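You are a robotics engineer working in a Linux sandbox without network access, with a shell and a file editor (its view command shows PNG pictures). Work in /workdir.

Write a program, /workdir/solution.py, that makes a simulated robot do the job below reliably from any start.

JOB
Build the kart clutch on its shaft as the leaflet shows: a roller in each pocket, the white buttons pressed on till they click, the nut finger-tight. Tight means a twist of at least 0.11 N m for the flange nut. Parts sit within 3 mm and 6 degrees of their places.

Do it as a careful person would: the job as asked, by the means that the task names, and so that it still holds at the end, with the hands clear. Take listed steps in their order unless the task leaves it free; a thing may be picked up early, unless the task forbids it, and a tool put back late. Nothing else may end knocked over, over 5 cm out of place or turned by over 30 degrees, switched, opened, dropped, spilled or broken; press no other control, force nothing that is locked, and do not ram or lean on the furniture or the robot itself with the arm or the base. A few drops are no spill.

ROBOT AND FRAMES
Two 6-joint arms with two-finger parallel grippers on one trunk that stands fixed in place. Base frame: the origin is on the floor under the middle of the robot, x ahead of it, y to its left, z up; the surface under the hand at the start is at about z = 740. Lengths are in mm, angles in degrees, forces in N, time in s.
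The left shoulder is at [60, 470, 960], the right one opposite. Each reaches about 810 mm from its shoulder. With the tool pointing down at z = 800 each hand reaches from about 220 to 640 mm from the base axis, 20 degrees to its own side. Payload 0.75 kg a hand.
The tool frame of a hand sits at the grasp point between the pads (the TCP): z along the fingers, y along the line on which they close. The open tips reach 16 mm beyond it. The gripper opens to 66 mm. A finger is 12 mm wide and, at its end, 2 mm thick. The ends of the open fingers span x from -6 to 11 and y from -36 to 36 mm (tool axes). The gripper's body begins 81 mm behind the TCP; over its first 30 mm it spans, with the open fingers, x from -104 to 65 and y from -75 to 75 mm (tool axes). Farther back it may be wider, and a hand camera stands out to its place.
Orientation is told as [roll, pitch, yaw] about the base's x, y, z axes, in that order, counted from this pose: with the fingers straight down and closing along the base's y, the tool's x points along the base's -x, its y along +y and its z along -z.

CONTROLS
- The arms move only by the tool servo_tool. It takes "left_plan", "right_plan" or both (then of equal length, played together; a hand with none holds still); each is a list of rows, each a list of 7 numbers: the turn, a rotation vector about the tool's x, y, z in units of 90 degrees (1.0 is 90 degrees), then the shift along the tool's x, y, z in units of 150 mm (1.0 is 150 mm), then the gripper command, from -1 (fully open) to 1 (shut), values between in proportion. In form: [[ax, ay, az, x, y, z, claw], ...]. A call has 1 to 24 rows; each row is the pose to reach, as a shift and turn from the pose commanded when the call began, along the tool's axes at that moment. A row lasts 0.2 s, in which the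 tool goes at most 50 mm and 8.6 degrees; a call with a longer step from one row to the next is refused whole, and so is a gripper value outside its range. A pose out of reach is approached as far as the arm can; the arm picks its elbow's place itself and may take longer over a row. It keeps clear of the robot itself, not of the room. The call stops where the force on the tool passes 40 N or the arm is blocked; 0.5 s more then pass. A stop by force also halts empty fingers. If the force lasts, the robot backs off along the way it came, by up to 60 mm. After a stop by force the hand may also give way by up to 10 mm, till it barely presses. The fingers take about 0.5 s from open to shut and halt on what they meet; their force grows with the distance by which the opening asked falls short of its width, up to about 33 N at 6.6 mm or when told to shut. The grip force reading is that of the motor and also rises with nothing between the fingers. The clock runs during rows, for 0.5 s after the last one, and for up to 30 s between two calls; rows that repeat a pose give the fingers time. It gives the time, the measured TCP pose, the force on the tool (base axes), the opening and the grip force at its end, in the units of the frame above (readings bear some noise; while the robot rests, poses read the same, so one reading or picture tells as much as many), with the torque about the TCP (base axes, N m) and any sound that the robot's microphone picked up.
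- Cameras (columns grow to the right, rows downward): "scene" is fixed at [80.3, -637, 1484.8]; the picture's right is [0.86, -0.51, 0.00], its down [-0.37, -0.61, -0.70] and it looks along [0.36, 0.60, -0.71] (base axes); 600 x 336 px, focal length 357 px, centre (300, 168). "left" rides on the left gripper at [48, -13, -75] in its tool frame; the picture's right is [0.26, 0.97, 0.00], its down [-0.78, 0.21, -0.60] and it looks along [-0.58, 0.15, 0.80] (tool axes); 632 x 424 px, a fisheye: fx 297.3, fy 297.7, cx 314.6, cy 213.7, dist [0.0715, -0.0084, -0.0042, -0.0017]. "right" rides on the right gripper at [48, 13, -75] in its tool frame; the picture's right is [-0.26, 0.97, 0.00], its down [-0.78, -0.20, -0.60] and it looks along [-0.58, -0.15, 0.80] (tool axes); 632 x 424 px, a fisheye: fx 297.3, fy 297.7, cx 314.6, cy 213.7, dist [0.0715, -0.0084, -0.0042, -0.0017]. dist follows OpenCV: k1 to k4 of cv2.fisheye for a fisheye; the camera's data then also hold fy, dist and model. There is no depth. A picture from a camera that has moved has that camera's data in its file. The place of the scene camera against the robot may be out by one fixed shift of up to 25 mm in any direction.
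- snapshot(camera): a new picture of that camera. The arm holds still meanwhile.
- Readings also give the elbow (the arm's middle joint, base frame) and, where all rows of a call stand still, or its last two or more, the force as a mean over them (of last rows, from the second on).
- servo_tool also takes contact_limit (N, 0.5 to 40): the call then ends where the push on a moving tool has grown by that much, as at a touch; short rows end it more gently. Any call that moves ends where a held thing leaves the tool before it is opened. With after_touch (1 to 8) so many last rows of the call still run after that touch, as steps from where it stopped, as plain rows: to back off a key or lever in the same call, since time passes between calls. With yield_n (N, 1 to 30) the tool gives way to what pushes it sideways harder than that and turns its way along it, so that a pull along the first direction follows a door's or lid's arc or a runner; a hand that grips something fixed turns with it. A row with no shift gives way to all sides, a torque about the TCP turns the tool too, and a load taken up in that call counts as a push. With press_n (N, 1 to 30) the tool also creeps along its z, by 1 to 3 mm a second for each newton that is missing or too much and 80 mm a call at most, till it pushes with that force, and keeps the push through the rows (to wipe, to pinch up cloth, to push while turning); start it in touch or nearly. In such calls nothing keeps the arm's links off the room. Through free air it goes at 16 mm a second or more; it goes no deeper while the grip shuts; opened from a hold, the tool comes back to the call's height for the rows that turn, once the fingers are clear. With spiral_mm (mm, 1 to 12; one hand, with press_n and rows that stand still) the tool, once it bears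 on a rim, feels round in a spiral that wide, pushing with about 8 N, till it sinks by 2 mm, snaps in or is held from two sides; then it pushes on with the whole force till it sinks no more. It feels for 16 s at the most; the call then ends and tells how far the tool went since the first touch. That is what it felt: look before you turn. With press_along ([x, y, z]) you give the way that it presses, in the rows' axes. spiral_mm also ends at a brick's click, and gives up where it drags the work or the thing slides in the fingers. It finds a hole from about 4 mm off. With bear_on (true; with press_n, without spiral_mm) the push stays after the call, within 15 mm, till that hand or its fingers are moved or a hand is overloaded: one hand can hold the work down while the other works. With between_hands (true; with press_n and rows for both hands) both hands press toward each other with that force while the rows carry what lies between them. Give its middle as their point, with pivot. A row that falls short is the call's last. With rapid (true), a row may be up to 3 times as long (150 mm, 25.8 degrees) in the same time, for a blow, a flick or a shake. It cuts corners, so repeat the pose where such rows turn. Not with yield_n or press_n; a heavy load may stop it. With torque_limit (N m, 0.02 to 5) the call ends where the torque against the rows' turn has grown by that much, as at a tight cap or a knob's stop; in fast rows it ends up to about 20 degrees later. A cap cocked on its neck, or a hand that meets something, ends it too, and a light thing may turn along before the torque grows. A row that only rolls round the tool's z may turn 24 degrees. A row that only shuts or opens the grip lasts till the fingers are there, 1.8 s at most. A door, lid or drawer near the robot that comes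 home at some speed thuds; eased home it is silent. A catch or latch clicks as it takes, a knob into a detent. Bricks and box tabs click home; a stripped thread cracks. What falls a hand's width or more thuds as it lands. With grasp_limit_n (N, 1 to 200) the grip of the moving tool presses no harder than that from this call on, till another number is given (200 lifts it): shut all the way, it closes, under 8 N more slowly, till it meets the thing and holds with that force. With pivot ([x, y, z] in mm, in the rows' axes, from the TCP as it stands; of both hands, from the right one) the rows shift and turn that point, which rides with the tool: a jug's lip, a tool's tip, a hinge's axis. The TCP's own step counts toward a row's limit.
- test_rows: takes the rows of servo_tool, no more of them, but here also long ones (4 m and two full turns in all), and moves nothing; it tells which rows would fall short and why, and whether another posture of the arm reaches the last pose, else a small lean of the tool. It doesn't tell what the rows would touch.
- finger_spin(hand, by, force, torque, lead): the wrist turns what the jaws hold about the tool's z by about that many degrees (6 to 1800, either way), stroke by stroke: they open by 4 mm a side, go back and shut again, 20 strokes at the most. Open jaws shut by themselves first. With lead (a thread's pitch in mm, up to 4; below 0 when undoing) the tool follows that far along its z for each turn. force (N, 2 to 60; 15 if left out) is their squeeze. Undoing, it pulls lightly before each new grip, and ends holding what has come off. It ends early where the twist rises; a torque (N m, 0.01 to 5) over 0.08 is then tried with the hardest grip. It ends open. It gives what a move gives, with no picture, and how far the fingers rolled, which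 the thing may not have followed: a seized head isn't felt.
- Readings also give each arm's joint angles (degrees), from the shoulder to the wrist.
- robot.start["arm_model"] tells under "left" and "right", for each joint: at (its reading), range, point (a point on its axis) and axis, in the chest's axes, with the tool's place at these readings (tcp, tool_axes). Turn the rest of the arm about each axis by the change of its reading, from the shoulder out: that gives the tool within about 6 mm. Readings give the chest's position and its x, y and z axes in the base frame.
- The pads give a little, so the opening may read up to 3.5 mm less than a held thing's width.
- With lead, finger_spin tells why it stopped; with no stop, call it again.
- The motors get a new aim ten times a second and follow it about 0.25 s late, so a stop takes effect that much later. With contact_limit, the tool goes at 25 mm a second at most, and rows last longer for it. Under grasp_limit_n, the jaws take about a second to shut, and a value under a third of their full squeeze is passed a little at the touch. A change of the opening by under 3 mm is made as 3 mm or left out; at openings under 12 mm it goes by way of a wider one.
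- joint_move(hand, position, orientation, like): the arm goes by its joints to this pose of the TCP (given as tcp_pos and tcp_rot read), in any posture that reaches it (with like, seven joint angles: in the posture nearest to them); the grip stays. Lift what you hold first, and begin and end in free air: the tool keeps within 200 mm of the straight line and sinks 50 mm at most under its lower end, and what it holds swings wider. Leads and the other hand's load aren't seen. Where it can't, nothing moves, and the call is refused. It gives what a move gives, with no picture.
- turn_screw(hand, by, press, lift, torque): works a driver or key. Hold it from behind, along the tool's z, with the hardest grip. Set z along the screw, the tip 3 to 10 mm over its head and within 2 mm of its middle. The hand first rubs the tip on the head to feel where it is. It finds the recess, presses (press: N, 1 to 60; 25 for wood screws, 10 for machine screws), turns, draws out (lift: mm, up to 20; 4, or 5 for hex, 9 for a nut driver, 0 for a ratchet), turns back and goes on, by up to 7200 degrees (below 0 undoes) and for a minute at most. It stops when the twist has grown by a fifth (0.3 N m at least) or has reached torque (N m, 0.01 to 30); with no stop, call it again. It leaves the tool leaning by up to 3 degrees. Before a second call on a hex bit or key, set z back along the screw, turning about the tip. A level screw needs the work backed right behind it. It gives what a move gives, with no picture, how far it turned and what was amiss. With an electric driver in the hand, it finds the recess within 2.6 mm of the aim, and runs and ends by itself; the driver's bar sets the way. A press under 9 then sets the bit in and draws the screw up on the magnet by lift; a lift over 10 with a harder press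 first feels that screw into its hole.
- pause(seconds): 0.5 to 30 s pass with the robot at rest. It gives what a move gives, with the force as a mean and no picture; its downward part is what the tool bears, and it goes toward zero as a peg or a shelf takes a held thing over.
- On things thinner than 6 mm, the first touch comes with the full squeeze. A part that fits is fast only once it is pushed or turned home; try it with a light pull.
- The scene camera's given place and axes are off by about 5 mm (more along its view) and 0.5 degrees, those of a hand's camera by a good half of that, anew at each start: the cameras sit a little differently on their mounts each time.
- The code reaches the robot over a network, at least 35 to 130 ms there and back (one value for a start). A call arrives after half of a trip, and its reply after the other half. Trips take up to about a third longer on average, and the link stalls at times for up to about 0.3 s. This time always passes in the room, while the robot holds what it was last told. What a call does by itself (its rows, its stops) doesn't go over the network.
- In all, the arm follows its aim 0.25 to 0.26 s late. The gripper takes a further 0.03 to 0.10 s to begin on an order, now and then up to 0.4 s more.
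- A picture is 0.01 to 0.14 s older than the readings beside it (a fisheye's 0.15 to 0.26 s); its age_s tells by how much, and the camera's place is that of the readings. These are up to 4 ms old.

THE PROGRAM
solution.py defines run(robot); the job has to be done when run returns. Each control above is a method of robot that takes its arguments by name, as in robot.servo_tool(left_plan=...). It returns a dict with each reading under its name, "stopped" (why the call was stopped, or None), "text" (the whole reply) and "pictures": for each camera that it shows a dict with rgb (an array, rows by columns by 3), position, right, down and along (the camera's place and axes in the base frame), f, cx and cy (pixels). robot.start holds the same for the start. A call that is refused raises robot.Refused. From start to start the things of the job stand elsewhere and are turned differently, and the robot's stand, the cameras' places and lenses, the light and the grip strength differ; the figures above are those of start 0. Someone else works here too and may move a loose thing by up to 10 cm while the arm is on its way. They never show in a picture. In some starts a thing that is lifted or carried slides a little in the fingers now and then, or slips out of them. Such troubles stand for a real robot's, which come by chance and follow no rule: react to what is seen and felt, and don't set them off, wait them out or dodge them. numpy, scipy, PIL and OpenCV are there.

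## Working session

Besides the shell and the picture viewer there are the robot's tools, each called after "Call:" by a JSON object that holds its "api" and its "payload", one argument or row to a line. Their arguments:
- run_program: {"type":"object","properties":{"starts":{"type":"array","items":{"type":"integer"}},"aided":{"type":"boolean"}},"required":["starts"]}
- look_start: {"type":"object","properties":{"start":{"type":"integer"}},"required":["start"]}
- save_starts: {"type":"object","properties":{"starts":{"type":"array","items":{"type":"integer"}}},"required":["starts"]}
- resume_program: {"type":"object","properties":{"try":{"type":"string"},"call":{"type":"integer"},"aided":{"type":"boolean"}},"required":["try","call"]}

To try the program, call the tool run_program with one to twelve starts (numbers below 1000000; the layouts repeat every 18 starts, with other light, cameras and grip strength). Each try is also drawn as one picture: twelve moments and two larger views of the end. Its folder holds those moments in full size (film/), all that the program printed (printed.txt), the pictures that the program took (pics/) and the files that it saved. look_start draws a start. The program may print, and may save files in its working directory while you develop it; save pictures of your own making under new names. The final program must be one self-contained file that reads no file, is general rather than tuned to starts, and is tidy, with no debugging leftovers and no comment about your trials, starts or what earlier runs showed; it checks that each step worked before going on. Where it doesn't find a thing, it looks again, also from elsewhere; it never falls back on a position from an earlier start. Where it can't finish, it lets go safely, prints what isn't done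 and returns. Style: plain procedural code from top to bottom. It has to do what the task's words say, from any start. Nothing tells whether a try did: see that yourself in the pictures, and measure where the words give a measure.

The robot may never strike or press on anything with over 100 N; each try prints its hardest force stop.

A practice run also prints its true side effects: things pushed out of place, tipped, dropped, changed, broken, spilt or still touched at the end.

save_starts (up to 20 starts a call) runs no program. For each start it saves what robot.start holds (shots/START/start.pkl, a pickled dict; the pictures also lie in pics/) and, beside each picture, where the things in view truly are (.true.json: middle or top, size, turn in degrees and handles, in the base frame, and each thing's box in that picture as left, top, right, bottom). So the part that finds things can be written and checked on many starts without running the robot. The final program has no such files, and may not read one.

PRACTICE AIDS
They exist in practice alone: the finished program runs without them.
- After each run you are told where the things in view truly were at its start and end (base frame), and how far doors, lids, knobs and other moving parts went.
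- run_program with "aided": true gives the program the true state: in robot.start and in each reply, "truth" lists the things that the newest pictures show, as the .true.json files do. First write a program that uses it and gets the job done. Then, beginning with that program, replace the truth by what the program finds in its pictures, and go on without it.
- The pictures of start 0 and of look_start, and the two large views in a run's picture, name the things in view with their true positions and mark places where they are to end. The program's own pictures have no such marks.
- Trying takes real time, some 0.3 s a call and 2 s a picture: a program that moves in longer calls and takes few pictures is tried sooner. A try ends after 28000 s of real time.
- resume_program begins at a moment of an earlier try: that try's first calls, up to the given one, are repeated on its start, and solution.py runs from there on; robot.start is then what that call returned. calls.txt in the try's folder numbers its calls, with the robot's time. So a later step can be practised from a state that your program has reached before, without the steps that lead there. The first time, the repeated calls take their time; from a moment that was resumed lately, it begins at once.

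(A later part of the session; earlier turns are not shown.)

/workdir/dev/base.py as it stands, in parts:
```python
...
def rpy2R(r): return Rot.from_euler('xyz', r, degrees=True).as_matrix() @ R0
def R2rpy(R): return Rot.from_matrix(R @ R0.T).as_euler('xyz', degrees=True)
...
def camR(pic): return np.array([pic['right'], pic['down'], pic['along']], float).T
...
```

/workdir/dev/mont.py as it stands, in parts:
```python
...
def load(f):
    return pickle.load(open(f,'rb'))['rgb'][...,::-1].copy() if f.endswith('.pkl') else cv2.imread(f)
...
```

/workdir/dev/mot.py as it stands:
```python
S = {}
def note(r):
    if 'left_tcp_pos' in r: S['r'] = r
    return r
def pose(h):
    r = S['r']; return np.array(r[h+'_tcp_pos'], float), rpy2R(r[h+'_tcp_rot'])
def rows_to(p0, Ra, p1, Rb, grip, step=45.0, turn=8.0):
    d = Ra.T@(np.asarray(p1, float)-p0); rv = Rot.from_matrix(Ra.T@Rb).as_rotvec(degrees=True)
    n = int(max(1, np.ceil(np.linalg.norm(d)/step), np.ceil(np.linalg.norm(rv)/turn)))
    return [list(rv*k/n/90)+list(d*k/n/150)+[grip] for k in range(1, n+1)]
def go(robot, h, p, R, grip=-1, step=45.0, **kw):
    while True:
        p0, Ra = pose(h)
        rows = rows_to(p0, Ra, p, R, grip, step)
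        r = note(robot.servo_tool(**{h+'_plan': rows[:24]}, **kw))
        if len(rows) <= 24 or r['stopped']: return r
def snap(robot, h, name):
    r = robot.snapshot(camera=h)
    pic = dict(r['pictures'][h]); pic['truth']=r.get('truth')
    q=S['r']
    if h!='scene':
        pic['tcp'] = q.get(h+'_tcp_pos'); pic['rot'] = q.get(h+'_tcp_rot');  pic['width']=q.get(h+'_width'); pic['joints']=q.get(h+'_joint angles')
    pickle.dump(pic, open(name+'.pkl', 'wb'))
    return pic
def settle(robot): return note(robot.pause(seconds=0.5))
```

Call:
{"api": "run_program", "payload": {
  "starts": [0]
}}

```text
start 0: the program ran to its end; ended at 70 s after 79 calls; force stops 0; side effects: none; picture: runs/005_start0/film.png
truly, at the start (base frame, mm): shaft spacer middle [565.0, 206.0, 745.0], turned 155.0 degrees; fixed sheave middle [253.0, -58.0, 769.0], turned -47.0 degrees; idler bushing middle [452.0, 67.0, 747.0], turned -117.0 degrees; sliding sheave middle [469.0, 318.0, 756.0], turned -55.0 degrees; roller weight middle [433.0, -200.0, 757.0], turned -7.0 degrees; roller weight middle [427.0, -241.0, 757.0], turned -7.0 degrees; roller weight middle [422.0, -283.0, 757.0], turned -7.0 degrees; roller weight middle [482.0, -206.0, 757.0], turned -7.0 degrees; roller weight middle [477.0, -248.0, 757.0], turned -7.0 degrees; roller weight middle [472.0, -289.0, 757.0], turned -7.0 degrees; ramp plate middle [237.0, -206.0, 748.0], turned 169.0 degrees; thick washer middle [446.0, -411.0, 742.0], turned 103.0 degrees; slide button middle [593.0, -258.0, 746.0], turned 70.0 degrees; slide button middle [585.0, -22.0, 746.0], turned 57.0 degrees; slide button middle [316.0, -399.0, 746.0], turned -26.0 degrees; flange nut middle [590.0, -80.0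, 747.0], turned -24.0 degrees
truly, at the end (base frame, mm): shaft spacer middle [565.0, 206.0, 745.0], turned 155.0 degrees; fixed sheave middle [253.0, -58.0, 769.0], turned -47.0 degrees; idler bushing middle [452.0, 67.0, 747.0], turned -117.0 degrees; sliding sheave middle [469.0, 318.0, 756.0], turned -55.0 degrees; roller weight middle [433.0, -200.0, 757.0], turned -7.0 degrees; roller weight middle [427.0, -241.0, 757.0], turned -7.0 degrees; roller weight middle [422.0, -283.0, 757.0], turned -7.0 degrees; roller weight middle [482.0, -206.0, 757.0], turned -7.0 degrees; roller weight middle [477.0, -248.0, 757.0], turned -7.0 degrees; roller weight middle [472.0, -289.0, 757.0], turned -7.0 degrees; ramp plate middle [237.0, -206.0, 748.0], turned 169.0 degrees; thick washer middle [446.0, -411.0, 742.0], turned 103.0 degrees; slide button middle [593.0, -258.0, 746.0], turned 70.0 degrees; slide button middle [585.0, -22.0, 746.0], turned 57.0 degrees; slide button middle [316.0, -399.0, 746.0], turned -26.0 degrees; flange nut middle [590.0, -80.0, 747.0], turned -24.0 degrees
]
ax2 1 56.1 [422.5, -109.5, 890.1] [-0.1, -0.2, 44.9] [2.5, 1.7, 1.5] [-0.04, 0.06, 0.04] [44.9, 35.3, 0.0, 70.3, -0.1, 74.3, 0.0]
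ax2 -1 56.9 [422.0, -109.7, 889.9] [-0.1, 0.0, 44.9] [0.7, 0.3, -0.2] [0.0, -0.03, 0.03] [44.9, 35.3, 0.0, 70.4, -0.1, 74.4, 0.0]
ax2 -1 57.6 [421.3, -110.4, 890.0] [-0.1, 0.3, 44.9] [-1.8, -1.5, 0.2] [0.0, -0.05, 0.0] [44.9, 35.3, 0.0, 70.4, -0.1, 74.7, 0.0]
ax2 -1 58.4 [421.0, -110.7, 890.1] [-0.1, 0.4, 44.9] [-1.6, -2.1, -0.4] [0.03, -0.02, 0.03] [44.9, 35.3, 0.0, 70.4, -0.1, 74.9, 0.0]
ax2 -1 59.1 [420.3, -111.7, 890.3] [-0.1, 0.7, 44.9] [-2.0, -2.2, -1.1] [0.07, -0.06, -0.03] [44.9, 35.3, 0.0, 70.3, -0.1, 75.2, 0.0]
ax2 -1 59.9 [420.5, -111.5, 892.5] [-0.1, 0.8, 44.9] [-2.8, -1.8, -1.2] [0.06, -0.01, 0.05] [44.9, 35.2, 0.0, 69.9, -0.1, 75.7, 0.0]
ax2 -1 60.7 [420.4, -111.6, 892.7] [-0.1, 0.9, 44.9] [-1.7, -2.2, -1.3] [0.0, -0.06, -0.01] [44.9, 35.2, 0.0, 69.9, -0.1, 75.8, 0.0]
ax2 -1 61.4 [420.0, -112.0, 893.3] [-0.1, 1.1, 44.9] [-2.8, -1.4, -1.9] [0.04, -0.06, 0.02] [44.9, 35.2, 0.0, 69.8, -0.1, 76.1, 0.0]
ax2 -1 62.2 [419.8, -112.2, 893.6] [-0.1, 1.2, 44.9] [-0.7, -1.1, -2.1] [0.04, -0.04, 0.05] [44.9, 35.2, 0.0, 69.8, -0.1, 76.2, 0.0]
ax2 -1 62.9 [420.0, -111.9, 895.4] [-0.1, 1.2, 44.9] [-0.7, -1.0, -2.5] [0.02, -0.01, 0.0] [44.9, 35.2, 0.0, 69.4, -0.1, 76.7, 0.0]
ax2 -1 63.7 [419.4, -112.6, 896.6] [-0.1, 1.4, 44.9] [-0.7, -0.2, -2.6] [-0.02, -0.02, -0.04] [44.9, 35.2, 0.0, 69.2, -0.1, 77.1, 0.0]
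ax2 -1 64.4 [419.7, -112.3, 897.7] [-0.1, 1.5, 44.9] [-0.1, -0.4, -2.4] [0.04, -0.03, 0.04] [44.9, 35.2, 0.0, 69.0, -0.1, 77.3, 0.0]
ax2 -1 65.2 [419.3, -112.6, 899.1] [-0.1, 1.5, 44.9] [1.5, -0.2, -3.0] [0.0, -0.01, -0.02] [44.9, 35.1, 0.0, 69.0, -0.1, 77.5, 0.0]
ax2 1 66.0 [419.4, -112.5, 899.3] [-0.1, 1.5, 44.9] [0.1, 0.5, -0.4] [-0.06, 0.05, 0.03] [44.9, 35.0, 0.0, 68.9, -0.1, 77.5, 0.0]
ax2 1 66.7 [420.1, -111.9, 899.3] [-0.1, 1.2, 44.9] [0.4, 0.9, -1.8] [-0.03, 0.03, 0.04] [44.9, 35.0, 0.0, 68.9, -0.1, 77.3, 0.0]
ax2 1 67.5 [420.8, -110.9, 899.5] [-0.1, 0.8, 44.9] [2.1, 0.8, -0.4] [-0.03, 0.04, 0.0] [44.9, 35.0, 0.0, 68.9, -0.1, 77.0, 0.0]
ax2 1 68.2 [421.8, -110.0, 899.7] [-0.1, 0.5, 44.9] [1.6, 1.6, -0.4] [-0.03, 0.02, 0.0] [44.9, 35.0, 0.0, 68.9, -0.1, 76.6, 0.0]
ax2 1 69.0 [422.4, -109.4, 899.5] [-0.1, 0.2, 44.9] [3.3, 3.2, 1.4] [-0.01, 0.06, 0.03] [44.9, 35.0, 0.0, 68.9, -0.1, 76.3, 0.0]
ax2 1 69.7 [422.0, -109.5, 897.9] [-0.1, 0.2, 44.9] [3.6, 3.7, -0.1] [-0.04, 0.06, 0.03] [44.9, 35.0, 0.0, 69.2, -0.1, 76.0, 0.0]
```

```bash
cd /workdir; cat runs/005_start0/printed.txt | tr -d ',[]'
```

```text
go 3.5 419.5 -113.4 901.5 -0.1 0.3 44.1 -4.6 -5.2 -1.2 0.09 -0.04 -0.07 44.8 34.0 0.0 70.4 -0.1 76.0 0.7
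pause 5.1 420.3 -112.5 902.1 -0.1 0.2 44.2 -4.5 -4.8 -0.1 0.06 -0.04 -0.07 44.8 34.1 0.0 70.1 -0.1 76.1 0.6
pause 6.6 420.4 -112.2 902.2 -0.1 0.2 44.2 -2.9 -3.7 0.3 0.04 -0.02 -0.07 44.8 34.1 0.0 70.0 -0.1 76.1 0.6
pause 8.2 420.4 -112.0 902.3 -0.1 0.2 44.2 -3.8 -3.7 0.0 0.06 0.04 -0.08 44.8 34.1 0.0 70.0 -0.1 76.1 0.6
pause 9.7 420.5 -111.9 901.9 -0.1 0.1 44.3 -3.5 -4.2 -0.2 0.02 -0.02 -0.04 44.8 34.2 0.0 69.9 -0.1 76.1 0.6
pause 15.3 420.3 -111.4 902.3 -0.1 0.1 44.3 -2.7 -2.5 -0.7 0.04 -0.01 -0.06 44.9 34.2 0.0 69.8 -0.1 76.1 0.5
ax0 1 16.0 420.6 -111.1 902.1 -0.1 0.0 44.3 2.9 1.7 0.8 -0.02 0.02 -0.02 44.9 34.2 0.0 69.8 -0.1 76.0 0.5
ax0 1 16.8 418.8 -113.0 897.1 -0.1 0.5 44.3 3.1 3.5 0.5 -0.01 0.04 -0.04 44.9 34.2 0.0 70.8 -0.1 75.5 0.5
ax0 1 17.5 417.9 -113.9 895.3 -0.1 0.6 44.4 4.2 4.6 1.0 0.01 0.02 -0.04 44.9 34.2 0.0 71.1 -0.1 75.3 0.5
ax0 1 18.3 416.5 -115.2 892.4 -0.1 0.8 44.5 5.2 4.4 0.0 0.01 0.06 -0.04 44.9 34.1 0.0 71.9 -0.1 74.8 0.4
ax0 1 19.1 415.2 -116.3 892.0 -0.1 0.8 44.6 5.3 5.7 0.6 -0.03 0.03 -0.07 44.9 33.8 0.0 72.6 -0.1 74.5 0.3
ax0 1 19.8 413.1 -118.4 892.1 -0.1 0.8 44.6 5.3 4.9 -0.4 -0.02 0.03 -0.09 44.9 33.2 0.0 73.6 -0.1 74.1 0.3
ax0 -1 20.6 412.8 -118.7 892.2 -0.1 0.9 44.6 1.4 1.6 -1.6 0.02 -0.04 -0.03 44.9 33.1 0.0 73.7 -0.1 74.1 0.3
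ax0 -1 21.3 412.8 -118.6 893.9 -0.1 0.9 44.6 -1.3 -2.4 -0.9 0.05 -0.05 -0.05 44.9 33.1 0.0 73.4 -0.1 74.4 0.3
ax0 -1 22.1 415.5 -116.2 898.5 -0.1 0.3 44.6 -4.4 -4.6 -1.2 0.03 -0.07 -0.03 44.9 33.1 0.0 72.5 -0.1 74.7 0.3
ax0 -1 22.8 417.4 -114.1 900.1 -0.1 0.0 44.6 -4.6 -4.7 -0.9 0.04 -0.03 -0.04 44.9 33.4 0.0 71.6 -0.1 75.1 0.3
ax0 -1 23.6 418.4 -112.9 900.5 -0.1 0.1 44.6 -3.9 -4.6 -0.1 0.04 -0.04 -0.08 44.9 33.7 0.0 71.0 -0.1 75.4 0.3
ax0 -1 24.4 419.6 -112.0 900.9 -0.1 0.1 44.6 -4.7 -4.6 -1.6 0.02 -0.04 -0.03 44.9 34.0 0.0 70.4 -0.1 75.7 0.3
ax0 -1 25.1 421.2 -110.6 900.9 -0.1 0.1 44.6 -5.1 -4.7 0.2 0.02 -0.02 -0.06 44.9 34.5 0.0 69.6 -0.1 76.1 0.3
ax0 -1 25.9 423.0 -108.5 901.0 -0.1 0.1 44.6 -4.4 -3.4 -1.2 0.02 -0.04 -0.04 44.9 35.1 0.0 68.6 -0.1 76.5 0.3
ax0 -1 26.6 424.2 -107.2 900.4 -0.1 0.1 44.6 -4.4 -4.1 -0.2 0.01 0.02 -0.04 44.9 35.5 0.0 67.9 -0.1 76.7 0.3
ax0 -1 27.4 425.5 -106.1 900.5 -0.1 0.1 44.6 -4.4 -4.4 0.2 0.04 -0.03 0.03 44.9 35.9 0.0 67.2 -0.1 77.0 0.3
ax0 -1 28.1 427.0 -104.8 900.7 -0.1 0.1 44.6 -3.8 -4.6 -0.8 0.03 -0.03 -0.01 44.9 36.3 0.0 66.4 -0.1 77.4 0.3
ax0 -1 28.9 428.2 -103.4 900.7 -0.1 0.1 44.6 -3.8 -5.3 -1.1 0.06 -0.05 0.03 44.9 36.7 0.0 65.7 -0.1 77.8 0.3
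ax0 1 29.6 428.5 -103.1 900.7 -0.1 0.1 44.6 -1.0 -1.3 0.2 -0.02 0.06 0.01 44.9 36.8 0.0 65.6 -0.1 77.8 0.3
ax0 1 30.4 428.0 -103.2 899.1 -0.1 0.1 44.7 2.5 3.0 0.2 -0.08 0.04 -0.04 44.9 36.8 0.0 65.9 -0.1 77.4 0.3
ax0 1 31.2 425.9 -105.6 893.7 -0.1 0.6 44.7 5.2 5.1 0.3 -0.05 0.03 -0.01 44.9 36.8 0.0 67.0 -0.1 76.9 0.3
ax0 1 31.9 424.4 -106.8 891.1 -0.1 0.9 44.7 4.4 5.3 -0.5 -0.01 0.05 0.01 44.9 36.6 0.0 67.7 -0.1 76.6 0.3
ax0 1 32.7 423.1 -108.0 891.7 -0.1 0.8 44.7 5.2 5.6 -0.3 -0.04 0.04 0.02 45.0 36.2 0.0 68.4 -0.1 76.3 0.3
ax0 1 33.4 420.7 -110.4 891.1 -0.1 0.9 44.7 5.8 4.5 0.5 -0.03 0.02 -0.01 45.0 35.6 0.0 69.6 -0.1 75.8 0.3
ax1 1 34.2 420.7 -110.4 891.3 -0.1 0.8 44.7 6.7 5.0 -0.7 -0.06 0.03 0.05 45.0 35.6 0.0 69.6 -0.1 75.7 0.3
ax1 1 34.9 419.2 -109.1 891.7 -0.1 0.9 44.9 2.6 3.0 -0.8 0.07 0.01 0.06 45.2 35.5 0.0 69.6 -0.1 75.9 0.3
ax1 1 35.7 417.6 -107.9 891.7 -0.1 0.9 44.9 5.6 4.2 -0.8 0.01 0.06 0.04 45.4 35.5 0.0 69.6 -0.1 75.9 0.5
ax1 1 36.5 416.7 -106.9 891.8 -0.1 0.9 45.0 4.0 3.6 -0.8 -0.01 0.03 0.04 45.6 35.5 0.0 69.6 -0.1 75.9 0.6
ax1 1 37.2 414.9 -105.4 891.9 -0.1 0.9 45.0 2.5 1.3 -1.8 0.01 -0.05 0.03 45.8 35.5 0.0 69.6 -0.1 75.9 0.8
ax1 1 38.0 413.6 -103.6 891.8 -0.1 0.8 44.9 4.4 4.4 -0.4 -0.02 0.04 0.05 46.1 35.5 0.0 69.6 -0.1 75.8 1.1
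ax1 -1 38.7 413.4 -103.5 891.9 -0.1 0.8 45.0 2.5 3.6 -0.4 0.01 0.0 0.04 46.1 35.4 0.0 69.6 -0.1 75.8 1.1
ax1 -1 39.5 413.4 -103.6 892.0 -0.1 0.8 45.0 1.9 1.9 -1.3 0.04 -0.02 -0.08 46.1 35.4 0.0 69.7 -0.1 75.8 1.1
ax1 -1 40.2 413.3 -103.8 892.1 -0.1 0.8 45.0 0.2 1.7 -2.1 0.05 -0.04 -0.08 46.1 35.4 0.0 69.7 -0.1 75.8 1.1
ax1 -1 41.0 414.9 -105.1 892.4 -0.1 0.8 45.0 -0.8 1.4 -0.4 0.04 0.01 -0.07 45.9 35.4 0.0 69.7 -0.1 75.8 0.8
ax1 -1 41.8 416.2 -106.1 892.4 -0.1 0.8 45.0 -0.4 1.1 -0.9 0.01 -0.01 -0.05 45.6 35.4 0.0 69.7 -0.1 75.8 0.6
ax1 -1 42.5 418.3 -108.7 892.6 -0.1 0.8 45.0 0.5 2.1 -0.4 -0.03 0.06 -0.08 45.3 35.4 0.0 69.7 -0.1 75.8 0.3
ax1 -1 43.3 419.8 -109.7 892.8 -0.1 0.8 45.0 -1.3 0.8 -1.1 0.04 -0.02 -0.07 45.1 35.3 0.0 69.7 -0.1 75.8 0.1
ax1 -1 44.0 421.6 -111.5 892.9 -0.1 0.8 44.9 -1.1 -0.1 -1.2 0.04 -0.03 -0.06 44.8 35.3 0.0 69.7 -0.1 75.8 -0.1
ax1 -1 44.8 422.9 -113.0 893.1 -0.1 0.8 45.0 -0.8 0.5 -0.7 0.03 -0.05 -0.07 44.6 35.3 0.0 69.7 -0.1 75.8 -0.4
ax1 -1 45.5 423.7 -113.7 893.2 -0.1 0.8 45.0 -0.5 0.1 -0.5 0.05 -0.02 -0.04 44.5 35.3 0.0 69.7 -0.1 75.8 -0.5
ax1 -1 46.3 424.5 -115.0 893.8 -0.1 0.8 45.0 -3.0 -2.8 -1.5 0.04 -0.07 -0.04 44.3 35.3 0.0 69.6 -0.1 76.0 -0.7
ax1 -1 47.0 426.1 -116.1 893.8 -0.1 0.8 45.0 1.0 1.2 -1.2 -0.04 0.04 -0.07 44.1 35.3 0.0 69.5 -0.1 76.0 -1.0
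ax1 1 47.8 426.5 -116.3 893.9 -0.1 0.7 45.0 0.0 -1.1 -1.5 0.01 0.0 0.0 44.0 35.3 0.0 69.5 -0.1 76.0 -1.0
ax1 1 48.6 426.5 -116.3 894.0 -0.1 0.7 45.0 0.7 0.4 -0.3 -0.04 0.01 0.0 44.0 35.3 0.0 69.5 -0.1 76.0 -1.0
ax1 1 49.3 426.4 -116.1 894.1 -0.1 0.7 45.0 0.0 -0.9 -0.4 0.0 -0.01 0.08 44.1 35.3 0.0 69.5 -0.1 76.0 -0.9
ax1 1 50.1 424.7 -114.2 894.3 -0.1 0.7 45.0 1.1 1.7 -1.3 0.0 0.01 0.07 44.3 35.3 0.0 69.5 -0.1 76.0 -0.7
ax1 1 50.8 424.1 -113.1 894.4 -0.1 0.7 44.9 0.4 -1.1 -1.0 -0.02 0.0 0.04 44.5 35.3 0.0 69.5 -0.1 76.0 -0.5
ax1 1 51.6 421.5 -110.9 894.6 -0.1 0.7 44.9 1.2 1.1 -0.1 0.01 0.02 0.05 44.9 35.3 0.0 69.4 -0.1 76.0 -0.1
ax2 1 52.3 422.0 -110.1 894.5 -0.1 0.4 44.9 3.1 2.3 0.0 -0.04 0.03 0.06 44.9 35.3 0.0 69.4 -0.1 75.7 -0.1
ax2 1 53.1 422.4 -109.6 894.2 -0.1 0.2 44.9 3.6 3.1 1.0 -0.01 0.03 0.06 44.9 35.3 0.0 69.5 -0.1 75.5 -0.1
ax2 1 53.9 422.4 -109.7 892.1 -0.1 0.1 44.9 2.9 3.0 0.5 -0.05 0.05 0.0 44.9 35.3 0.0 69.9 -0.1 74.9 -0.1
ax2 1 54.6 422.8 -109.3 891.9 -0.1 -0.1 44.9 1.4 1.7 0.0 -0.01 -0.01 0.04 44.9 35.3 0.0 70.0 -0.1 74.7 0.0
ax2 1 55.4 422.3 -109.7 890.6 -0.1 0.0 44.9 3.3 3.1 1.4 -0.03 0.01 0.01 44.9 35.3 0.0 70.2 -0.1 74.5 0.0
ax2 1 56.1 422.5 -109.5 890.1 -0.1 -0.2 44.9 2.5 1.7 1.5 -0.04 0.06 0.04 44.9 35.3 0.0 70.3 -0.1 74.3 0.0
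ax2 -1 56.9 422.0 -109.7 889.9 -0.1 0.0 44.9 0.7 0.3 -0.2 0.0 -0.03 0.03 44.9 35.3 0.0 70.4 -0.1 74.4 0.0
ax2 -1 57.6 421.3 -110.4 890.0 -0.1 0.3 44.9 -1.8 -1.5 0.2 0.0 -0.05 0.0 44.9 35.3 0.0 70.4 -0.1 74.7 0.0
ax2 -1 58.4 421.0 -110.7 890.1 -0.1 0.4 44.9 -1.6 -2.1 -0.4 0.03 -0.02 0.03 44.9 35.3 0.0 70.4 -0.1 74.9 0.0
ax2 -1 59.1 420.3 -111.7 890.3 -0.1 0.7 44.9 -2.0 -2.2 -1.1 0.07 -0.06 -0.03 44.9 35.3 0.0 70.3 -0.1 75.2 0.0
ax2 -1 59.9 420.5 -111.5 892.5 -0.1 0.8 44.9 -2.8 -1.8 -1.2 0.06 -0.01 0.05 44.9 35.2 0.0 69.9 -0.1 75.7 0.0
ax2 -1 60.7 420.4 -111.6 892.7 -0.1 0.9 44.9 -1.7 -2.2 -1.3 0.0 -0.06 -0.01 44.9 35.2 0.0 69.9 -0.1 75.8 0.0
ax2 -1 61.4 420.0 -112.0 893.3 -0.1 1.1 44.9 -2.8 -1.4 -1.9 0.04 -0.06 0.02 44.9 35.2 0.0 69.8 -0.1 76.1 0.0
ax2 -1 62.2 419.8 -112.2 893.6 -0.1 1.2 44.9 -0.7 -1.1 -2.1 0.04 -0.04 0.05 44.9 35.2 0.0 69.8 -0.1 76.2 0.0
ax2 -1 62.9 420.0 -111.9 895.4 -0.1 1.2 44.9 -0.7 -1.0 -2.5 0.02 -0.01 0.0 44.9 35.2 0.0 69.4 -0.1 76.7 0.0
ax2 -1 63.7 419.4 -112.6 896.6 -0.1 1.4 44.9 -0.7 -0.2 -2.6 -0.02 -0.02 -0.04 44.9 35.2 0.0 69.2 -0.1 77.1 0.0
ax2 -1 64.4 419.7 -112.3 897.7 -0.1 1.5 44.9 -0.1 -0.4 -2.4 0.04 -0.03 0.04 44.9 35.2 0.0 69.0 -0.1 77.3 0.0
ax2 -1 65.2 419.3 -112.6 899.1 -0.1 1.5 44.9 1.5 -0.2 -3.0 0.0 -0.01 -0.02 44.9 35.1 0.0 69.0 -0.1 77.5 0.0
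ax2 1 66.0 419.4 -112.5 899.3 -0.1 1.5 44.9 0.1 0.5 -0.4 -0.06 0.05 0.03 44.9 35.0 0.0 68.9 -0.1 77.5 0.0
ax2 1 66.7 420.1 -111.9 899.3 -0.1 1.2 44.9 0.4 0.9 -1.8 -0.03 0.03 0.04 44.9 35.0 0.0 68.9 -0.1 77.3 0.0
ax2 1 67.5 420.8 -110.9 899.5 -0.1 0.8 44.9 2.1 0.8 -0.4 -0.03 0.04 0.0 44.9 35.0 0.0 68.9 -0.1 77.0 0.0
ax2 1 68.2 421.8 -110.0 899.7 -0.1 0.5 44.9 1.6 1.6 -0.4 -0.03 0.02 0.0 44.9 35.0 0.0 68.9 -0.1 76.6 0.0
ax2 1 69.0 422.4 -109.4 899.5 -0.1 0.2 44.9 3.3 3.2 1.4 -0.01 0.06 0.03 44.9 35.0 0.0 68.9 -0.1 76.3 0.0
ax2 1 69.7 422.0 -109.5 897.9 -0.1 0.2 44.9 3.6 3.7 -0.1 -0.04 0.06 0.03 44.9 35.0 0.0 69.2 -0.1 76.0 0.0
```

```bash
cd /workdir; cat > /tmp/t.py <<'EOF'
import sys; sys.path.insert(0,'dev')
from base import *
import glob
from scipy.optimize import least_squares
def Rz(a): c,s=np.cos(a),np.sin(a); return np.array([[c,-s,0],[s,c,0],[0,0,1]])
def Ry(a): c,s=np.cos(a),np.sin(a); return np.array([[c,0,s],[0,1,0],[-s,0,c]])
D=[]
for s in range(18):
    d=pickle.load(open(f'shots/{s}/start.pkl','rb'))
    for h in ('left','right'): D.append((h,d[h+'_joint angles'],d[h+'_tcp_pos'],d[h+'_tcp_rot']))
for f in glob.glob('runs/004_start0/*.pkl'):
    p=pickle.load(open(f,'rb')); h='left' if (camR(p)[:,0]@rpy2R(p['rot'])[:,0])>0 else 'right'
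    D.append((h,p['joints'],p['tcp'],p['rot']))
    if len(D)%5==0:
        R=rpy2R(p['rot']); print(h,R.T@(p['position']-np.array(p['tcp'])), np.round(R.T@camR(p),4).T.tolist())
def fk(h,q,x):
    sg=1 if h=='right' else -1
    q=np.radians(q)
    A=Rz(sg*q[0]); p=np.array([x[0],-sg*x[1],x[2]])+A@np.array([x[8],0,0])
    A=A@Ry(q[1]); p=p+A@np.array([x[3],0,x[4]])
    A=A@Ry(q[3]); p=p+A@np.array([x[5],0,x[6]])
    A=A@Rz(sg*q[4])@Ry(q[5])@Rz(sg*q[6]); p=p+A@np.array([x[9],0,x[7]])
    return p,A
def res(x):
    o=[]
    for h,q,p,r in D:
        a,A=fk(h,q,x); o+=list(a-p)+list(3*Rot.from_matrix(A.T@rpy2R(r)).as_rotvec(degrees=True))
    return np.array(o)
r=least_squares(res,[60,470,960,60,300,0,300,200,0,0]); print(np.round(r.x,2), np.std(r.fun.reshape(-1,6),0))
print(np.std(res([60,470,960,60,300,0,300,199.7,0,0]).reshape(-1,6),0))
for s in (0,5,9):
    d=pickle.load(open(f'shots/{s}/start.pkl','rb'))
    for h in ('left','right'):
        p=d['pictures'][h];R=rpy2R(d[h+'_tcp_rot']); print(h,np.round(R.T@(p['position']-np.array(d[h+'_tcp_pos'])),1), np.round(R.T@camR(p),3).T.tolist(),p['cx'],p['cy'],p['dist'])
EOF
python3 /tmp/t.py
```

```text
left [ 47.88638692 -12.66414602 -74.63319204] [[0.2562, 0.9666, 0.0003], [-0.7754, 0.2057, -0.5971], [-0.5773, 0.1527, 0.8021]]
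left [ 48.03384077 -12.63473133 -74.48337872] [[0.2562, 0.9666, 0.0005], [-0.7751, 0.2057, -0.5974], [-0.5775, 0.1526, 0.802]]
right [ 48.06830395  13.13537686 -74.49348985] [[-0.256, 0.9667, 0.0005], [-0.7758, -0.2052, -0.5966], [-0.5767, -0.153, 0.8025]]
left [ 47.70090539 -12.38236076 -74.66880719] [[0.2571, 0.9664, 0.0004], [-0.7753, 0.2065, -0.5968], [-0.5768, 0.1531, 0.8024]]
[ 5.9960e+01  4.7000e+02  9.5954e+02  5.9610e+01  3.0000e+02 -7.0000e-02
  2.9999e+02  1.9934e+02 -3.0000e-02 -1.2000e-01] [0.22614664 0.21868119 0.2605492  0.12651519 0.17294427 0.22439914]
[0.25044305 0.3306062  0.2866962  0.12651519 0.17294427 0.22439914]
left [ 47.9 -12.6 -74.6] [[0.257, 0.967, 0.0], [-0.775, 0.206, -0.598], [-0.578, 0.153, 0.802]] 314.6 213.7 [ 0.0715 -0.0084 -0.0042 -0.0017]
right [ 48.3  12.9 -74.3] [[-0.255, 0.967, 0.0], [-0.775, -0.204, -0.597], [-0.577, -0.153, 0.802]] 314.6 213.7 [ 0.0715 -0.0084 -0.0042 -0.0017]
left [ 48.4 -13.1 -74.5] [[0.256, 0.967, -0.0], [-0.775, 0.205, -0.597], [-0.577, 0.153, 0.802]] 314.6 213.7 [ 0.0715 -0.0084 -0.0042 -0.0017]
right [ 48.3  12.7 -74.8] [[-0.257, 0.966, -0.0], [-0.776, -0.206, -0.597], [-0.577, -0.153, 0.802]] 314.6 213.7 [ 0.0715 -0.0084 -0.0042 -0.0017]
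left [ 48.5 -12.7 -74.7] [[0.257, 0.966, -0.001], [-0.775, 0.205, -0.598], [-0.578, 0.154, 0.802]] 314.6 213.7 [ 0.0715 -0.0084 -0.0042 -0.0017]
right [ 47.9  12.4 -74.1] [[-0.256, 0.967, -0.001], [-0.776, -0.206, -0.596], [-0.576, -0.152, 0.803]] 314.6 213.7 [ 0.0715 -0.0084 -0.0042 -0.0017]
```

```bash
cd /workdir; cat > dev/kin.py <<'EOF'
SHOULDER = {'left': np.array([60.0, 470.0, 959.6]), 'right': np.array([60.0, -470.0, 959.6])}
UP_X, UP_Z, FORE, HAND = 60.0, 300.0, 300.0, 199.4
def Rz(a): c, s = np.cos(np.radians(a)), np.sin(np.radians(a)); return np.array([[c,-s,0],[s,c,0],[0,0,1]])
def Ry(a): c, s = np.cos(np.radians(a)), np.sin(np.radians(a)); return np.array([[c,0,s],[0,1,0],[-s,0,c]])
def Rx(a): c, s = np.cos(np.radians(a)), np.sin(np.radians(a)); return np.array([[1,0,0],[0,c,-s],[0,s,c]])
def chain(h, q):
    A0 = Rz(q[0]); A1 = A0@Ry(q[1]); e = SHOULDER[h]+A1@[UP_X,0,UP_Z]
    A2 = A1@Ry(q[2]); w = e+FORE*A2[:,2]
    A3 = A2@Rz(q[3]); A4 = A3@Ry(q[4]); R = A4@Rz(q[5]); p = w+HAND*R[:,2]
    return p, R, np.array([A0[:,2],A1[:,1],A2[:,1],A3[:,2],A4[:,1],R[:,2]]), np.array([SHOULDER[h],SHOULDER[h],e,w,w,w])
def fk(h, q): return chain(h, q)[:2]
def jac(h, q):
    p, R, ax, pt = chain(h, q)
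    return np.vstack([np.cross(ax, p-pt).T, ax.T])
def ik(h, p, R):
    w = np.asarray(p, float)-HAND*R[:,2]-SHOULDER[h]
    rho = np.hypot(w[0], w[1]); d = np.hypot(rho, w[2]); L = np.hypot(UP_X, UP_Z)
    if d > L+FORE-0.01 or d < 60: return None
    q0 = np.degrees(np.arctan2(w[1], w[0]))
    up = np.degrees(np.arctan2(rho, w[2])-np.arccos((L*L+d*d-FORE**2)/(2*L*d)))
    bend = 180-np.degrees(np.arccos((L*L+FORE**2-d*d)/(2*L*FORE)))
    off = np.degrees(np.arctan2(UP_X, UP_Z))
    q1, q2 = up-off, bend+off
    W = (Rz(q0)@Ry(q1+q2)).T@R
    return np.array([q0, q1, q2, np.degrees(np.arctan2(W[1,2], W[0,2])), np.degrees(np.arccos(np.clip(W[2,2],-1,1))), np.degrees(np.arctan2(W[2,1], -W[2,0]))])
def joints(h, r):
    j = r[h+'_joint angles']; sg = 1 if h == 'right' else -1
    return np.array([sg*j[0], j[1], j[3], sg*j[4], j[5], sg*j[6]])
def fine_joints(h, r):
    q = joints(h, r); p = np.array(r[h+'_tcp_pos']); R = rpy2R(r[h+'_tcp_rot']); e = np.array(r[h+'_elbow'])
    q0 = q.copy()
    for _ in range(2):
        a, A, ax, pt = chain(h, q); J = np.radians(jac(h, q))
        Je = np.zeros((3,6)); Je[:,:2] = np.radians(np.cross(ax[:2], pt[2]-pt[:2]).T)
        M = np.vstack([J[:3]/0.1, np.degrees(J[3:])/0.05, np.eye(6)/0.04, Je/0.5])
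        b = np.r_[(p-a)/0.1, Rot.from_matrix(R@A.T).as_rotvec(degrees=True)/0.05, (q0-q)/0.04, (e-pt[2])/0.5]
        q = q+np.linalg.lstsq(M, b, rcond=None)[0]
    return q
EOF
cat > dev/e4.py <<'EOF'
LOG=[]; CMD={}
def send(robot,h,qs,grip=-1,tag='',**kw):
    p0,Ra=CMD[h]; rows=[]
    for q in qs:
        p,R=fk(h,q); rows.append(list(Rot.from_matrix(Ra.T@R).as_rotvec(degrees=True)/90)+list(Ra.T@(p-p0)/150)+[grip])
    r=note(robot.servo_tool(**{h+'_plan':rows},**kw)); CMD[h]=(p,R)
    LOG.append((tag,h,np.array(qs),{k:v for k,v in r.items() if k not in('pictures','truth')}))
    return r
def jm(robot,h,q):
    p,R=fk(h,q); r=note(robot.joint_move(hand=h,position=list(p),orientation=list(R2rpy(R)))); CMD[h]=(p,R)
    LOG.append(('jm',h,np.array([q]),{k:v for k,v in r.items() if k not in('pictures','truth')}))
    return r
def run(robot):
    note(robot.start); rng=np.random.default_rng(0)
    for h,o in (('right','left'),('left','right')):
        sg=1 if h=='right' else -1
        jm(robot,o,ik(o,[250,sg*400,1000],rpy2R([0,0,0])))
        q=ik(h,[420,-sg*110,900],rpy2R([0,0,sg*45]))
        r=jm(robot,h,q); print(r['text'][-300:]); print(np.round(fine_joints(h,r)-q,2))
        for k in range(30):
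            send(robot,h,[q+rng.uniform(-1,1,6)*[1,1.2,2,1.5,1.5,2]]*2,tag='rand')
        B=np.array([.3,.5,1.1,.5,.4,.8])
        for k in range(16):
            qq=q+rng.uniform(-1,1,6)*1.5
            rep=1+k%2
            amps=np.linspace(2.0,0.5,10) if rep==2 else np.linspace(4,0.3,22)
            qs=[qq+B*a*(-1)**i for i,a in enumerate(amps) for _ in range(rep)]+[qq]
            r=send(robot,h,qs,tag='dith%d'%rep)
            print(rep,np.round(fine_joints(h,r)-qq,2), np.round(r[h+'_tcp_pos']-fk(h,qq)[0],1))
    pickle.dump(LOG,open('log.pkl','wb'))
EOF
cat dev/base.py dev/mot.py dev/kin.py dev/e4.py > solution.py
```

```text
(no output)
```

Call:
{"api": "run_program", "payload": {
  "starts": [0]
}}

```text
start 0: the program crashed; ended at 32 s after 33 calls; force stops 0; side effects: none; picture: runs/006_start0/film.png
truly, at the start (base frame, mm): shaft spacer middle [565.0, 206.0, 745.0], turned 155.0 degrees; fixed sheave middle [253.0, -58.0, 769.0], turned -47.0 degrees; idler bushing middle [452.0, 67.0, 747.0], turned -117.0 degrees; sliding sheave middle [469.0, 318.0, 756.0], turned -55.0 degrees; roller weight middle [433.0, -200.0, 757.0], turned -7.0 degrees; roller weight middle [427.0, -241.0, 757.0], turned -7.0 degrees; roller weight middle [422.0, -283.0, 757.0], turned -7.0 degrees; roller weight middle [482.0, -206.0, 757.0], turned -7.0 degrees; roller weight middle [477.0, -248.0, 757.0], turned -7.0 degrees; roller weight middle [472.0, -289.0, 757.0], turned -7.0 degrees; ramp plate middle [237.0, -206.0, 748.0], turned 169.0 degrees; thick washer middle [446.0, -411.0, 742.0], turned 103.0 degrees; slide button middle [593.0, -258.0, 746.0], turned 70.0 degrees; slide button middle [585.0, -22.0, 746.0], turned 57.0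 degrees; slide button middle [316.0, -399.0, 746.0], turned -26.0 degrees; flange nut middle [590.0, -80.0, 747.0], turned -24.0 degrees
truly, at the end (base frame, mm): shaft spacer middle [565.0, 206.0, 745.0], turned 155.0 degrees; fixed sheave middle [253.0, -58.0, 769.0], turned -47.0 degrees; idler bushing middle [452.0, 67.0, 747.0], turned -117.0 degrees; sliding sheave middle [469.0, 318.0, 756.0], turned -55.0 degrees; roller weight middle [433.0, -200.0, 757.0], turned -7.0 degrees; roller weight middle [427.0, -241.0, 757.0], turned -7.0 degrees; roller weight middle [422.0, -283.0, 757.0], turned -7.0 degrees; roller weight middle [482.0, -206.0, 757.0], turned -7.0 degrees; roller weight middle [477.0, -248.0, 757.0], turned -7.0 degrees; roller weight middle [472.0, -289.0, 757.0], turned -7.0 degrees; ramp plate middle [237.0, -206.0, 748.0], turned 169.0 degrees; thick washer middle [446.0, -411.0, 742.0], turned 103.0 degrees; slide button middle [593.0, -258.0, 746.0], turned 70.0 degrees; slide button middle [585.0, -22.0, 746.0], turned 57.0 degrees; slide button middle [316.0, -399.0, 746.0], turned -26.0 degrees; flange nut middle [590.0, -80.0, 747.0], turned -24.0 degrees
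t_force: [-3.4, -3.9, 0.2]
right_ft_torque: [-0.04, 0.01, -0.08]
right_width: 66.0
right_grip_force: 0.2
right_joint angles: [44.8, 34.7, 0.0, 71.1, -0.1, 75.9, 0.5]
right_elbow: [215.8, -315.1, 1172.7]
chest position: [0.1, 0.2, 960.2]
chest axes: [[1.0, 0.0, 0.0], [0.0, 1.0, 0.0], [0.0, 0.0, 1.0]]
[-0.17  0.43  1.05 -0.13  0.26  0.49]
Traceback (most recent call last):
  File "solution.py", line 120, in run
    r=send(robot,h,qs,tag='dith%d'%rep)
  File "solution.py", line 98, in send
    r=note(robot.servo_tool(**{h+'_plan':rows},**kw)); CMD[h]=(p,R)
           ~~~~~~~~~~~~~~~~^^^^^^^^^^^^^^^^^^^^^^^^^
Refused: row 2 steps farther than a row can; nothing moved
```

```bash
cd /workdir; sed -i 's/np.linspace(4,0.3,22)/np.linspace(2.2,0.5,22)/; s/np.linspace(2.0,0.5,10)/np.linspace(1.6,0.6,11)/' dev/e4.py; sed -i "s/print(r\['text'\]\[-300:\]); //" dev/e4.py; cat dev/base.py dev/mot.py dev/kin.py dev/e4.py > solution.py
```

```text
(no output)
```

Call:
{"api": "run_program", "payload": {
  "starts": [0]
}}

```text
start 0: the program crashed; ended at 32 s after 33 calls; force stops 0; side effects: none; picture: runs/007_start0/film.png
truly, at the start (base frame, mm): shaft spacer middle [565.0, 206.0, 745.0], turned 155.0 degrees; fixed sheave middle [253.0, -58.0, 769.0], turned -47.0 degrees; idler bushing middle [452.0, 67.0, 747.0], turned -117.0 degrees; sliding sheave middle [469.0, 318.0, 756.0], turned -55.0 degrees; roller weight middle [433.0, -200.0, 757.0], turned -7.0 degrees; roller weight middle [427.0, -241.0, 757.0], turned -7.0 degrees; roller weight middle [422.0, -283.0, 757.0], turned -7.0 degrees; roller weight middle [482.0, -206.0, 757.0], turned -7.0 degrees; roller weight middle [477.0, -248.0, 757.0], turned -7.0 degrees; roller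 weight middle [472.0, -289.0, 757.0], turned -7.0 degrees; ramp plate middle [237.0, -206.0, 748.0], turned 169.0 degrees; thick washer middle [446.0, -411.0, 742.0], turned 103.0 degrees; slide button middle [593.0, -258.0, 746.0], turned 70.0 degrees; slide button middle [585.0, -22.0, 746.0], turned 57.0 degrees; slide button middle [316.0, -399.0, 746.0], turned -26.0 degrees; flange nut middle [590.0, -80.0, 747.0], turned -24.0 degrees
truly, at the end (base frame, mm): shaft spacer middle [565.0, 206.0, 745.0], turned 155.0 degrees; fixed sheave middle [253.0, -58.0, 769.0], turned -47.0 degrees; idler bushing middle [452.0, 67.0, 747.0], turned -117.0 degrees; sliding sheave middle [469.0, 318.0, 756.0], turned -55.0 degrees; roller weight middle [433.0, -200.0, 757.0], turned -7.0 degrees; roller weight middle [427.0, -241.0, 757.0], turned -7.0 degrees; roller weight middle [422.0, -283.0, 757.0], turned -7.0 degrees; roller weight middle [482.0, -206.0, 757.0], turned -7.0 degrees; roller weight middle [477.0, -248.0, 757.0], turned -7.0 degrees; roller weight middle [472.0, -289.0, 757.0], turned -7.0 degrees; ramp plate middle [237.0, -206.0, 748.0], turned 169.0 degrees; thick washer middle [446.0, -411.0, 742.0], turned 103.0 degrees; slide button middle [593.0, -258.0, 746.0], turned 70.0 degrees; slide button middle [585.0, -22.0, 746.0], turned 57.0 degrees; slide button middle [316.0, -399.0, 746.0], turned -26.0 degrees; flange nut middle [590.0, -80.0, 747.0], turned -24.0 degrees
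[-0.2   0.55  0.85 -0.19  0.41  0.62]
Traceback (most recent call last):
  File "solution.py", line 120, in run
    r=send(robot,h,qs,tag='dith%d'%rep)
  File "solution.py", line 98, in send
    r=note(robot.servo_tool(**{h+'_plan':rows},**kw)); CMD[h]=(p,R)
           ~~~~~~~~~~~~~~~~^^^^^^^^^^^^^^^^^^^^^^^^^
Refused: row 2 steps farther than a row can; nothing moved
```

```bash
cd /workdir; sed -i 's/B=np.array(\[.3,.5,1.1,.5,.4,.8\])/B=np.array([.3,-.5,1.1,-.5,-.4,.8])/' dev/e4.py; cat dev/base.py dev/mot.py dev/kin.py dev/e4.py > solution.py
```

```text
(no output)
```

Call:
{"api": "run_program", "payload": {
  "starts": [0]
}}

```text
start 0: the program ran to its end; ended at 230 s after 96 calls; force stops 0; side effects: none; picture: runs/008_start0/film.png
truly, at the start (base frame, mm): shaft spacer middle [565.0, 206.0, 745.0], turned 155.0 degrees; fixed sheave middle [253.0, -58.0, 769.0], turned -47.0 degrees; idler bushing middle [452.0, 67.0, 747.0], turned -117.0 degrees; sliding sheave middle [469.0, 318.0, 756.0], turned -55.0 degrees; roller weight middle [433.0, -200.0, 757.0], turned -7.0 degrees; roller weight middle [427.0, -241.0, 757.0], turned -7.0 degrees; roller weight middle [422.0, -283.0, 757.0], turned -7.0 degrees; roller weight middle [482.0, -206.0, 757.0], turned -7.0 degrees; roller weight middle [477.0, -248.0, 757.0], turned -7.0 degrees; roller weight middle [472.0, -289.0, 757.0], turned -7.0 degrees; ramp plate middle [237.0, -206.0, 748.0], turned 169.0 degrees; thick washer middle [446.0, -411.0, 742.0], turned 103.0 degrees; slide button middle [593.0, -258.0, 746.0], turned 70.0 degrees; slide button middle [585.0, -22.0, 746.0], turned 57.0 degrees; slide button middle [316.0, -399.0, 746.0], turned -26.0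 degrees; flange nut middle [590.0, -80.0, 747.0], turned -24.0 degrees
truly, at the end (base frame, mm): shaft spacer middle [565.0, 206.0, 745.0], turned 155.0 degrees; fixed sheave middle [253.0, -58.0, 769.0], turned -47.0 degrees; idler bushing middle [452.0, 67.0, 747.0], turned -117.0 degrees; sliding sheave middle [469.0, 318.0, 756.0], turned -55.0 degrees; roller weight middle [433.0, -200.0, 757.0], turned -7.0 degrees; roller weight middle [427.0, -241.0, 757.0], turned -7.0 degrees; roller weight middle [422.0, -283.0, 757.0], turned -7.0 degrees; roller weight middle [482.0, -206.0, 757.0], turned -7.0 degrees; roller weight middle [477.0, -248.0, 757.0], turned -7.0 degrees; roller weight middle [472.0, -289.0, 757.0], turned -7.0 degrees; ramp plate middle [237.0, -206.0, 748.0], turned 169.0 degrees; thick washer middle [446.0, -411.0, 742.0], turned 103.0 degrees; slide button middle [593.0, -258.0, 746.0], turned 70.0 degrees; slide button middle [585.0, -22.0, 746.0], turned 57.0 degrees; slide button middle [316.0, -399.0, 746.0], turned -26.0 degrees; flange nut middle [590.0, -80.0, 747.0], turned -24.0 degrees
[-0.2   0.55  0.85 -0.19  0.41  0.62]
1 [-0.09  1.51  0.32 -0.1   0.34 -0.06] [ -2.1  -3.9 -15.1]
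2 [ 0.06  1.11  0.49 -0.12  0.49  0.03] [ -4.2  -3.9 -12.2]
1 [-0.14  1.37  0.51 -0.03  0.18 -0.29] [ -2.5  -4.3 -14.6]
2 [-0.13  1.31  0.33 -0.05  0.43 -0.17] [ -2.2  -4.3 -13.2]
1 [-0.01  1.29  0.67  0.03 -0.04 -0.12] [ -3.6  -3.6 -14.5]
2 [ 0.04  1.63  0.94 -0.07 -0.09  0.22] [ -4.3  -4.  -19.5]
1 [ 0.04  1.3   0.09 -0.12  0.19 -0.04] [ -1.9  -2.1 -11.8]
2 [ 0.01  1.09  0.42  0.12  0.15 -0.15] [ -3.   -2.2 -11.7]
1 [-0.1   1.03  0.7  -0.1  -0.36 -0.14] [ -1.6  -3.3 -12.6]
2 [ 0.01  1.32  0.46  0.17  0.54 -0.06] [ -4.6  -3.5 -14.1]
1 [-0.09  1.09  0.46 -0.04  0.03 -0.18] [ -2.4  -3.6 -11.6]
2 [ 0.03  1.35  0.54 -0.02  0.04 -0.06] [ -3.4  -3.1 -14.8]
1 [-0.08  1.67  0.3   0.04  0.35 -0.04] [ -3.  -4. -16.]
2 [ 0.07  1.23  0.64 -0.26  0.06 -0.04] [ -3.4  -3.9 -13.7]
1 [ 0.01  1.62  0.48  0.06  0.23 -0.11] [ -3.8  -3.4 -16.7]
2 [ 0.    1.24  0.29 -0.01  0.17  0.05] [ -2.5  -2.5 -12.4]
[ 0.2   0.53  1.06 -0.01  0.19 -0.4 ]
1 [0.09 1.24 0.35 0.06 0.2  0.03] [ -2.    3.3 -12.7]
2 [0.03 1.01 0.69 0.08 0.2  0.25] [ -3.4   4.3 -12.3]
1 [ 0.03  1.07  0.41  0.08  0.02 -0.1 ] [ -2.1   2.8 -11.5]
2 [ 0.06  1.37  0.57 -0.09  0.1   0.36] [ -3.4   3.9 -14.8]
1 [-0.01  1.44  0.14  0.14  0.36 -0.01] [ -2.4   3.  -13.3]
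2 [-0.02  1.41  0.65 -0.09  0.25  0.09] [ -4.4   3.7 -15.6]
1 [-0.01  1.06  0.54  0.24  0.3  -0.08] [ -3.1   4.1 -11.9]
2 [-0.02  1.19 -0.07  0.05  0.76 -0.12] [ -2.8   2.7 -10.1]
1 [-0.06  1.47  0.1   0.17  0.46  0.09] [ -2.6   2.7 -13.5]
2 [-0.14  1.3   0.47 -0.19  0.07  0.16] [ -4.4   1.7 -13.8]
1 [-0.08  0.96  0.45  0.03  0.11  0.03] [ -3.3   2.3 -10.7]
2 [-0.09  1.26  0.71 -0.19  0.01 -0.12] [ -4.3   2.3 -14.8]
1 [-0.06  1.26  0.58  0.16  0.19  0.01] [ -3.7   3.7 -13.6]
2 [ 0.07  1.39  0.57 -0.03  0.01  0.17] [ -2.6   3.5 -15.4]
1 [0.07 1.12 0.31 0.14 0.41 0.05] [ -2.3   3.7 -11.4]
2 [-0.03  1.2   0.57 -0.19  0.15 -0.13] [ -4.1   2.9 -13.4]
```

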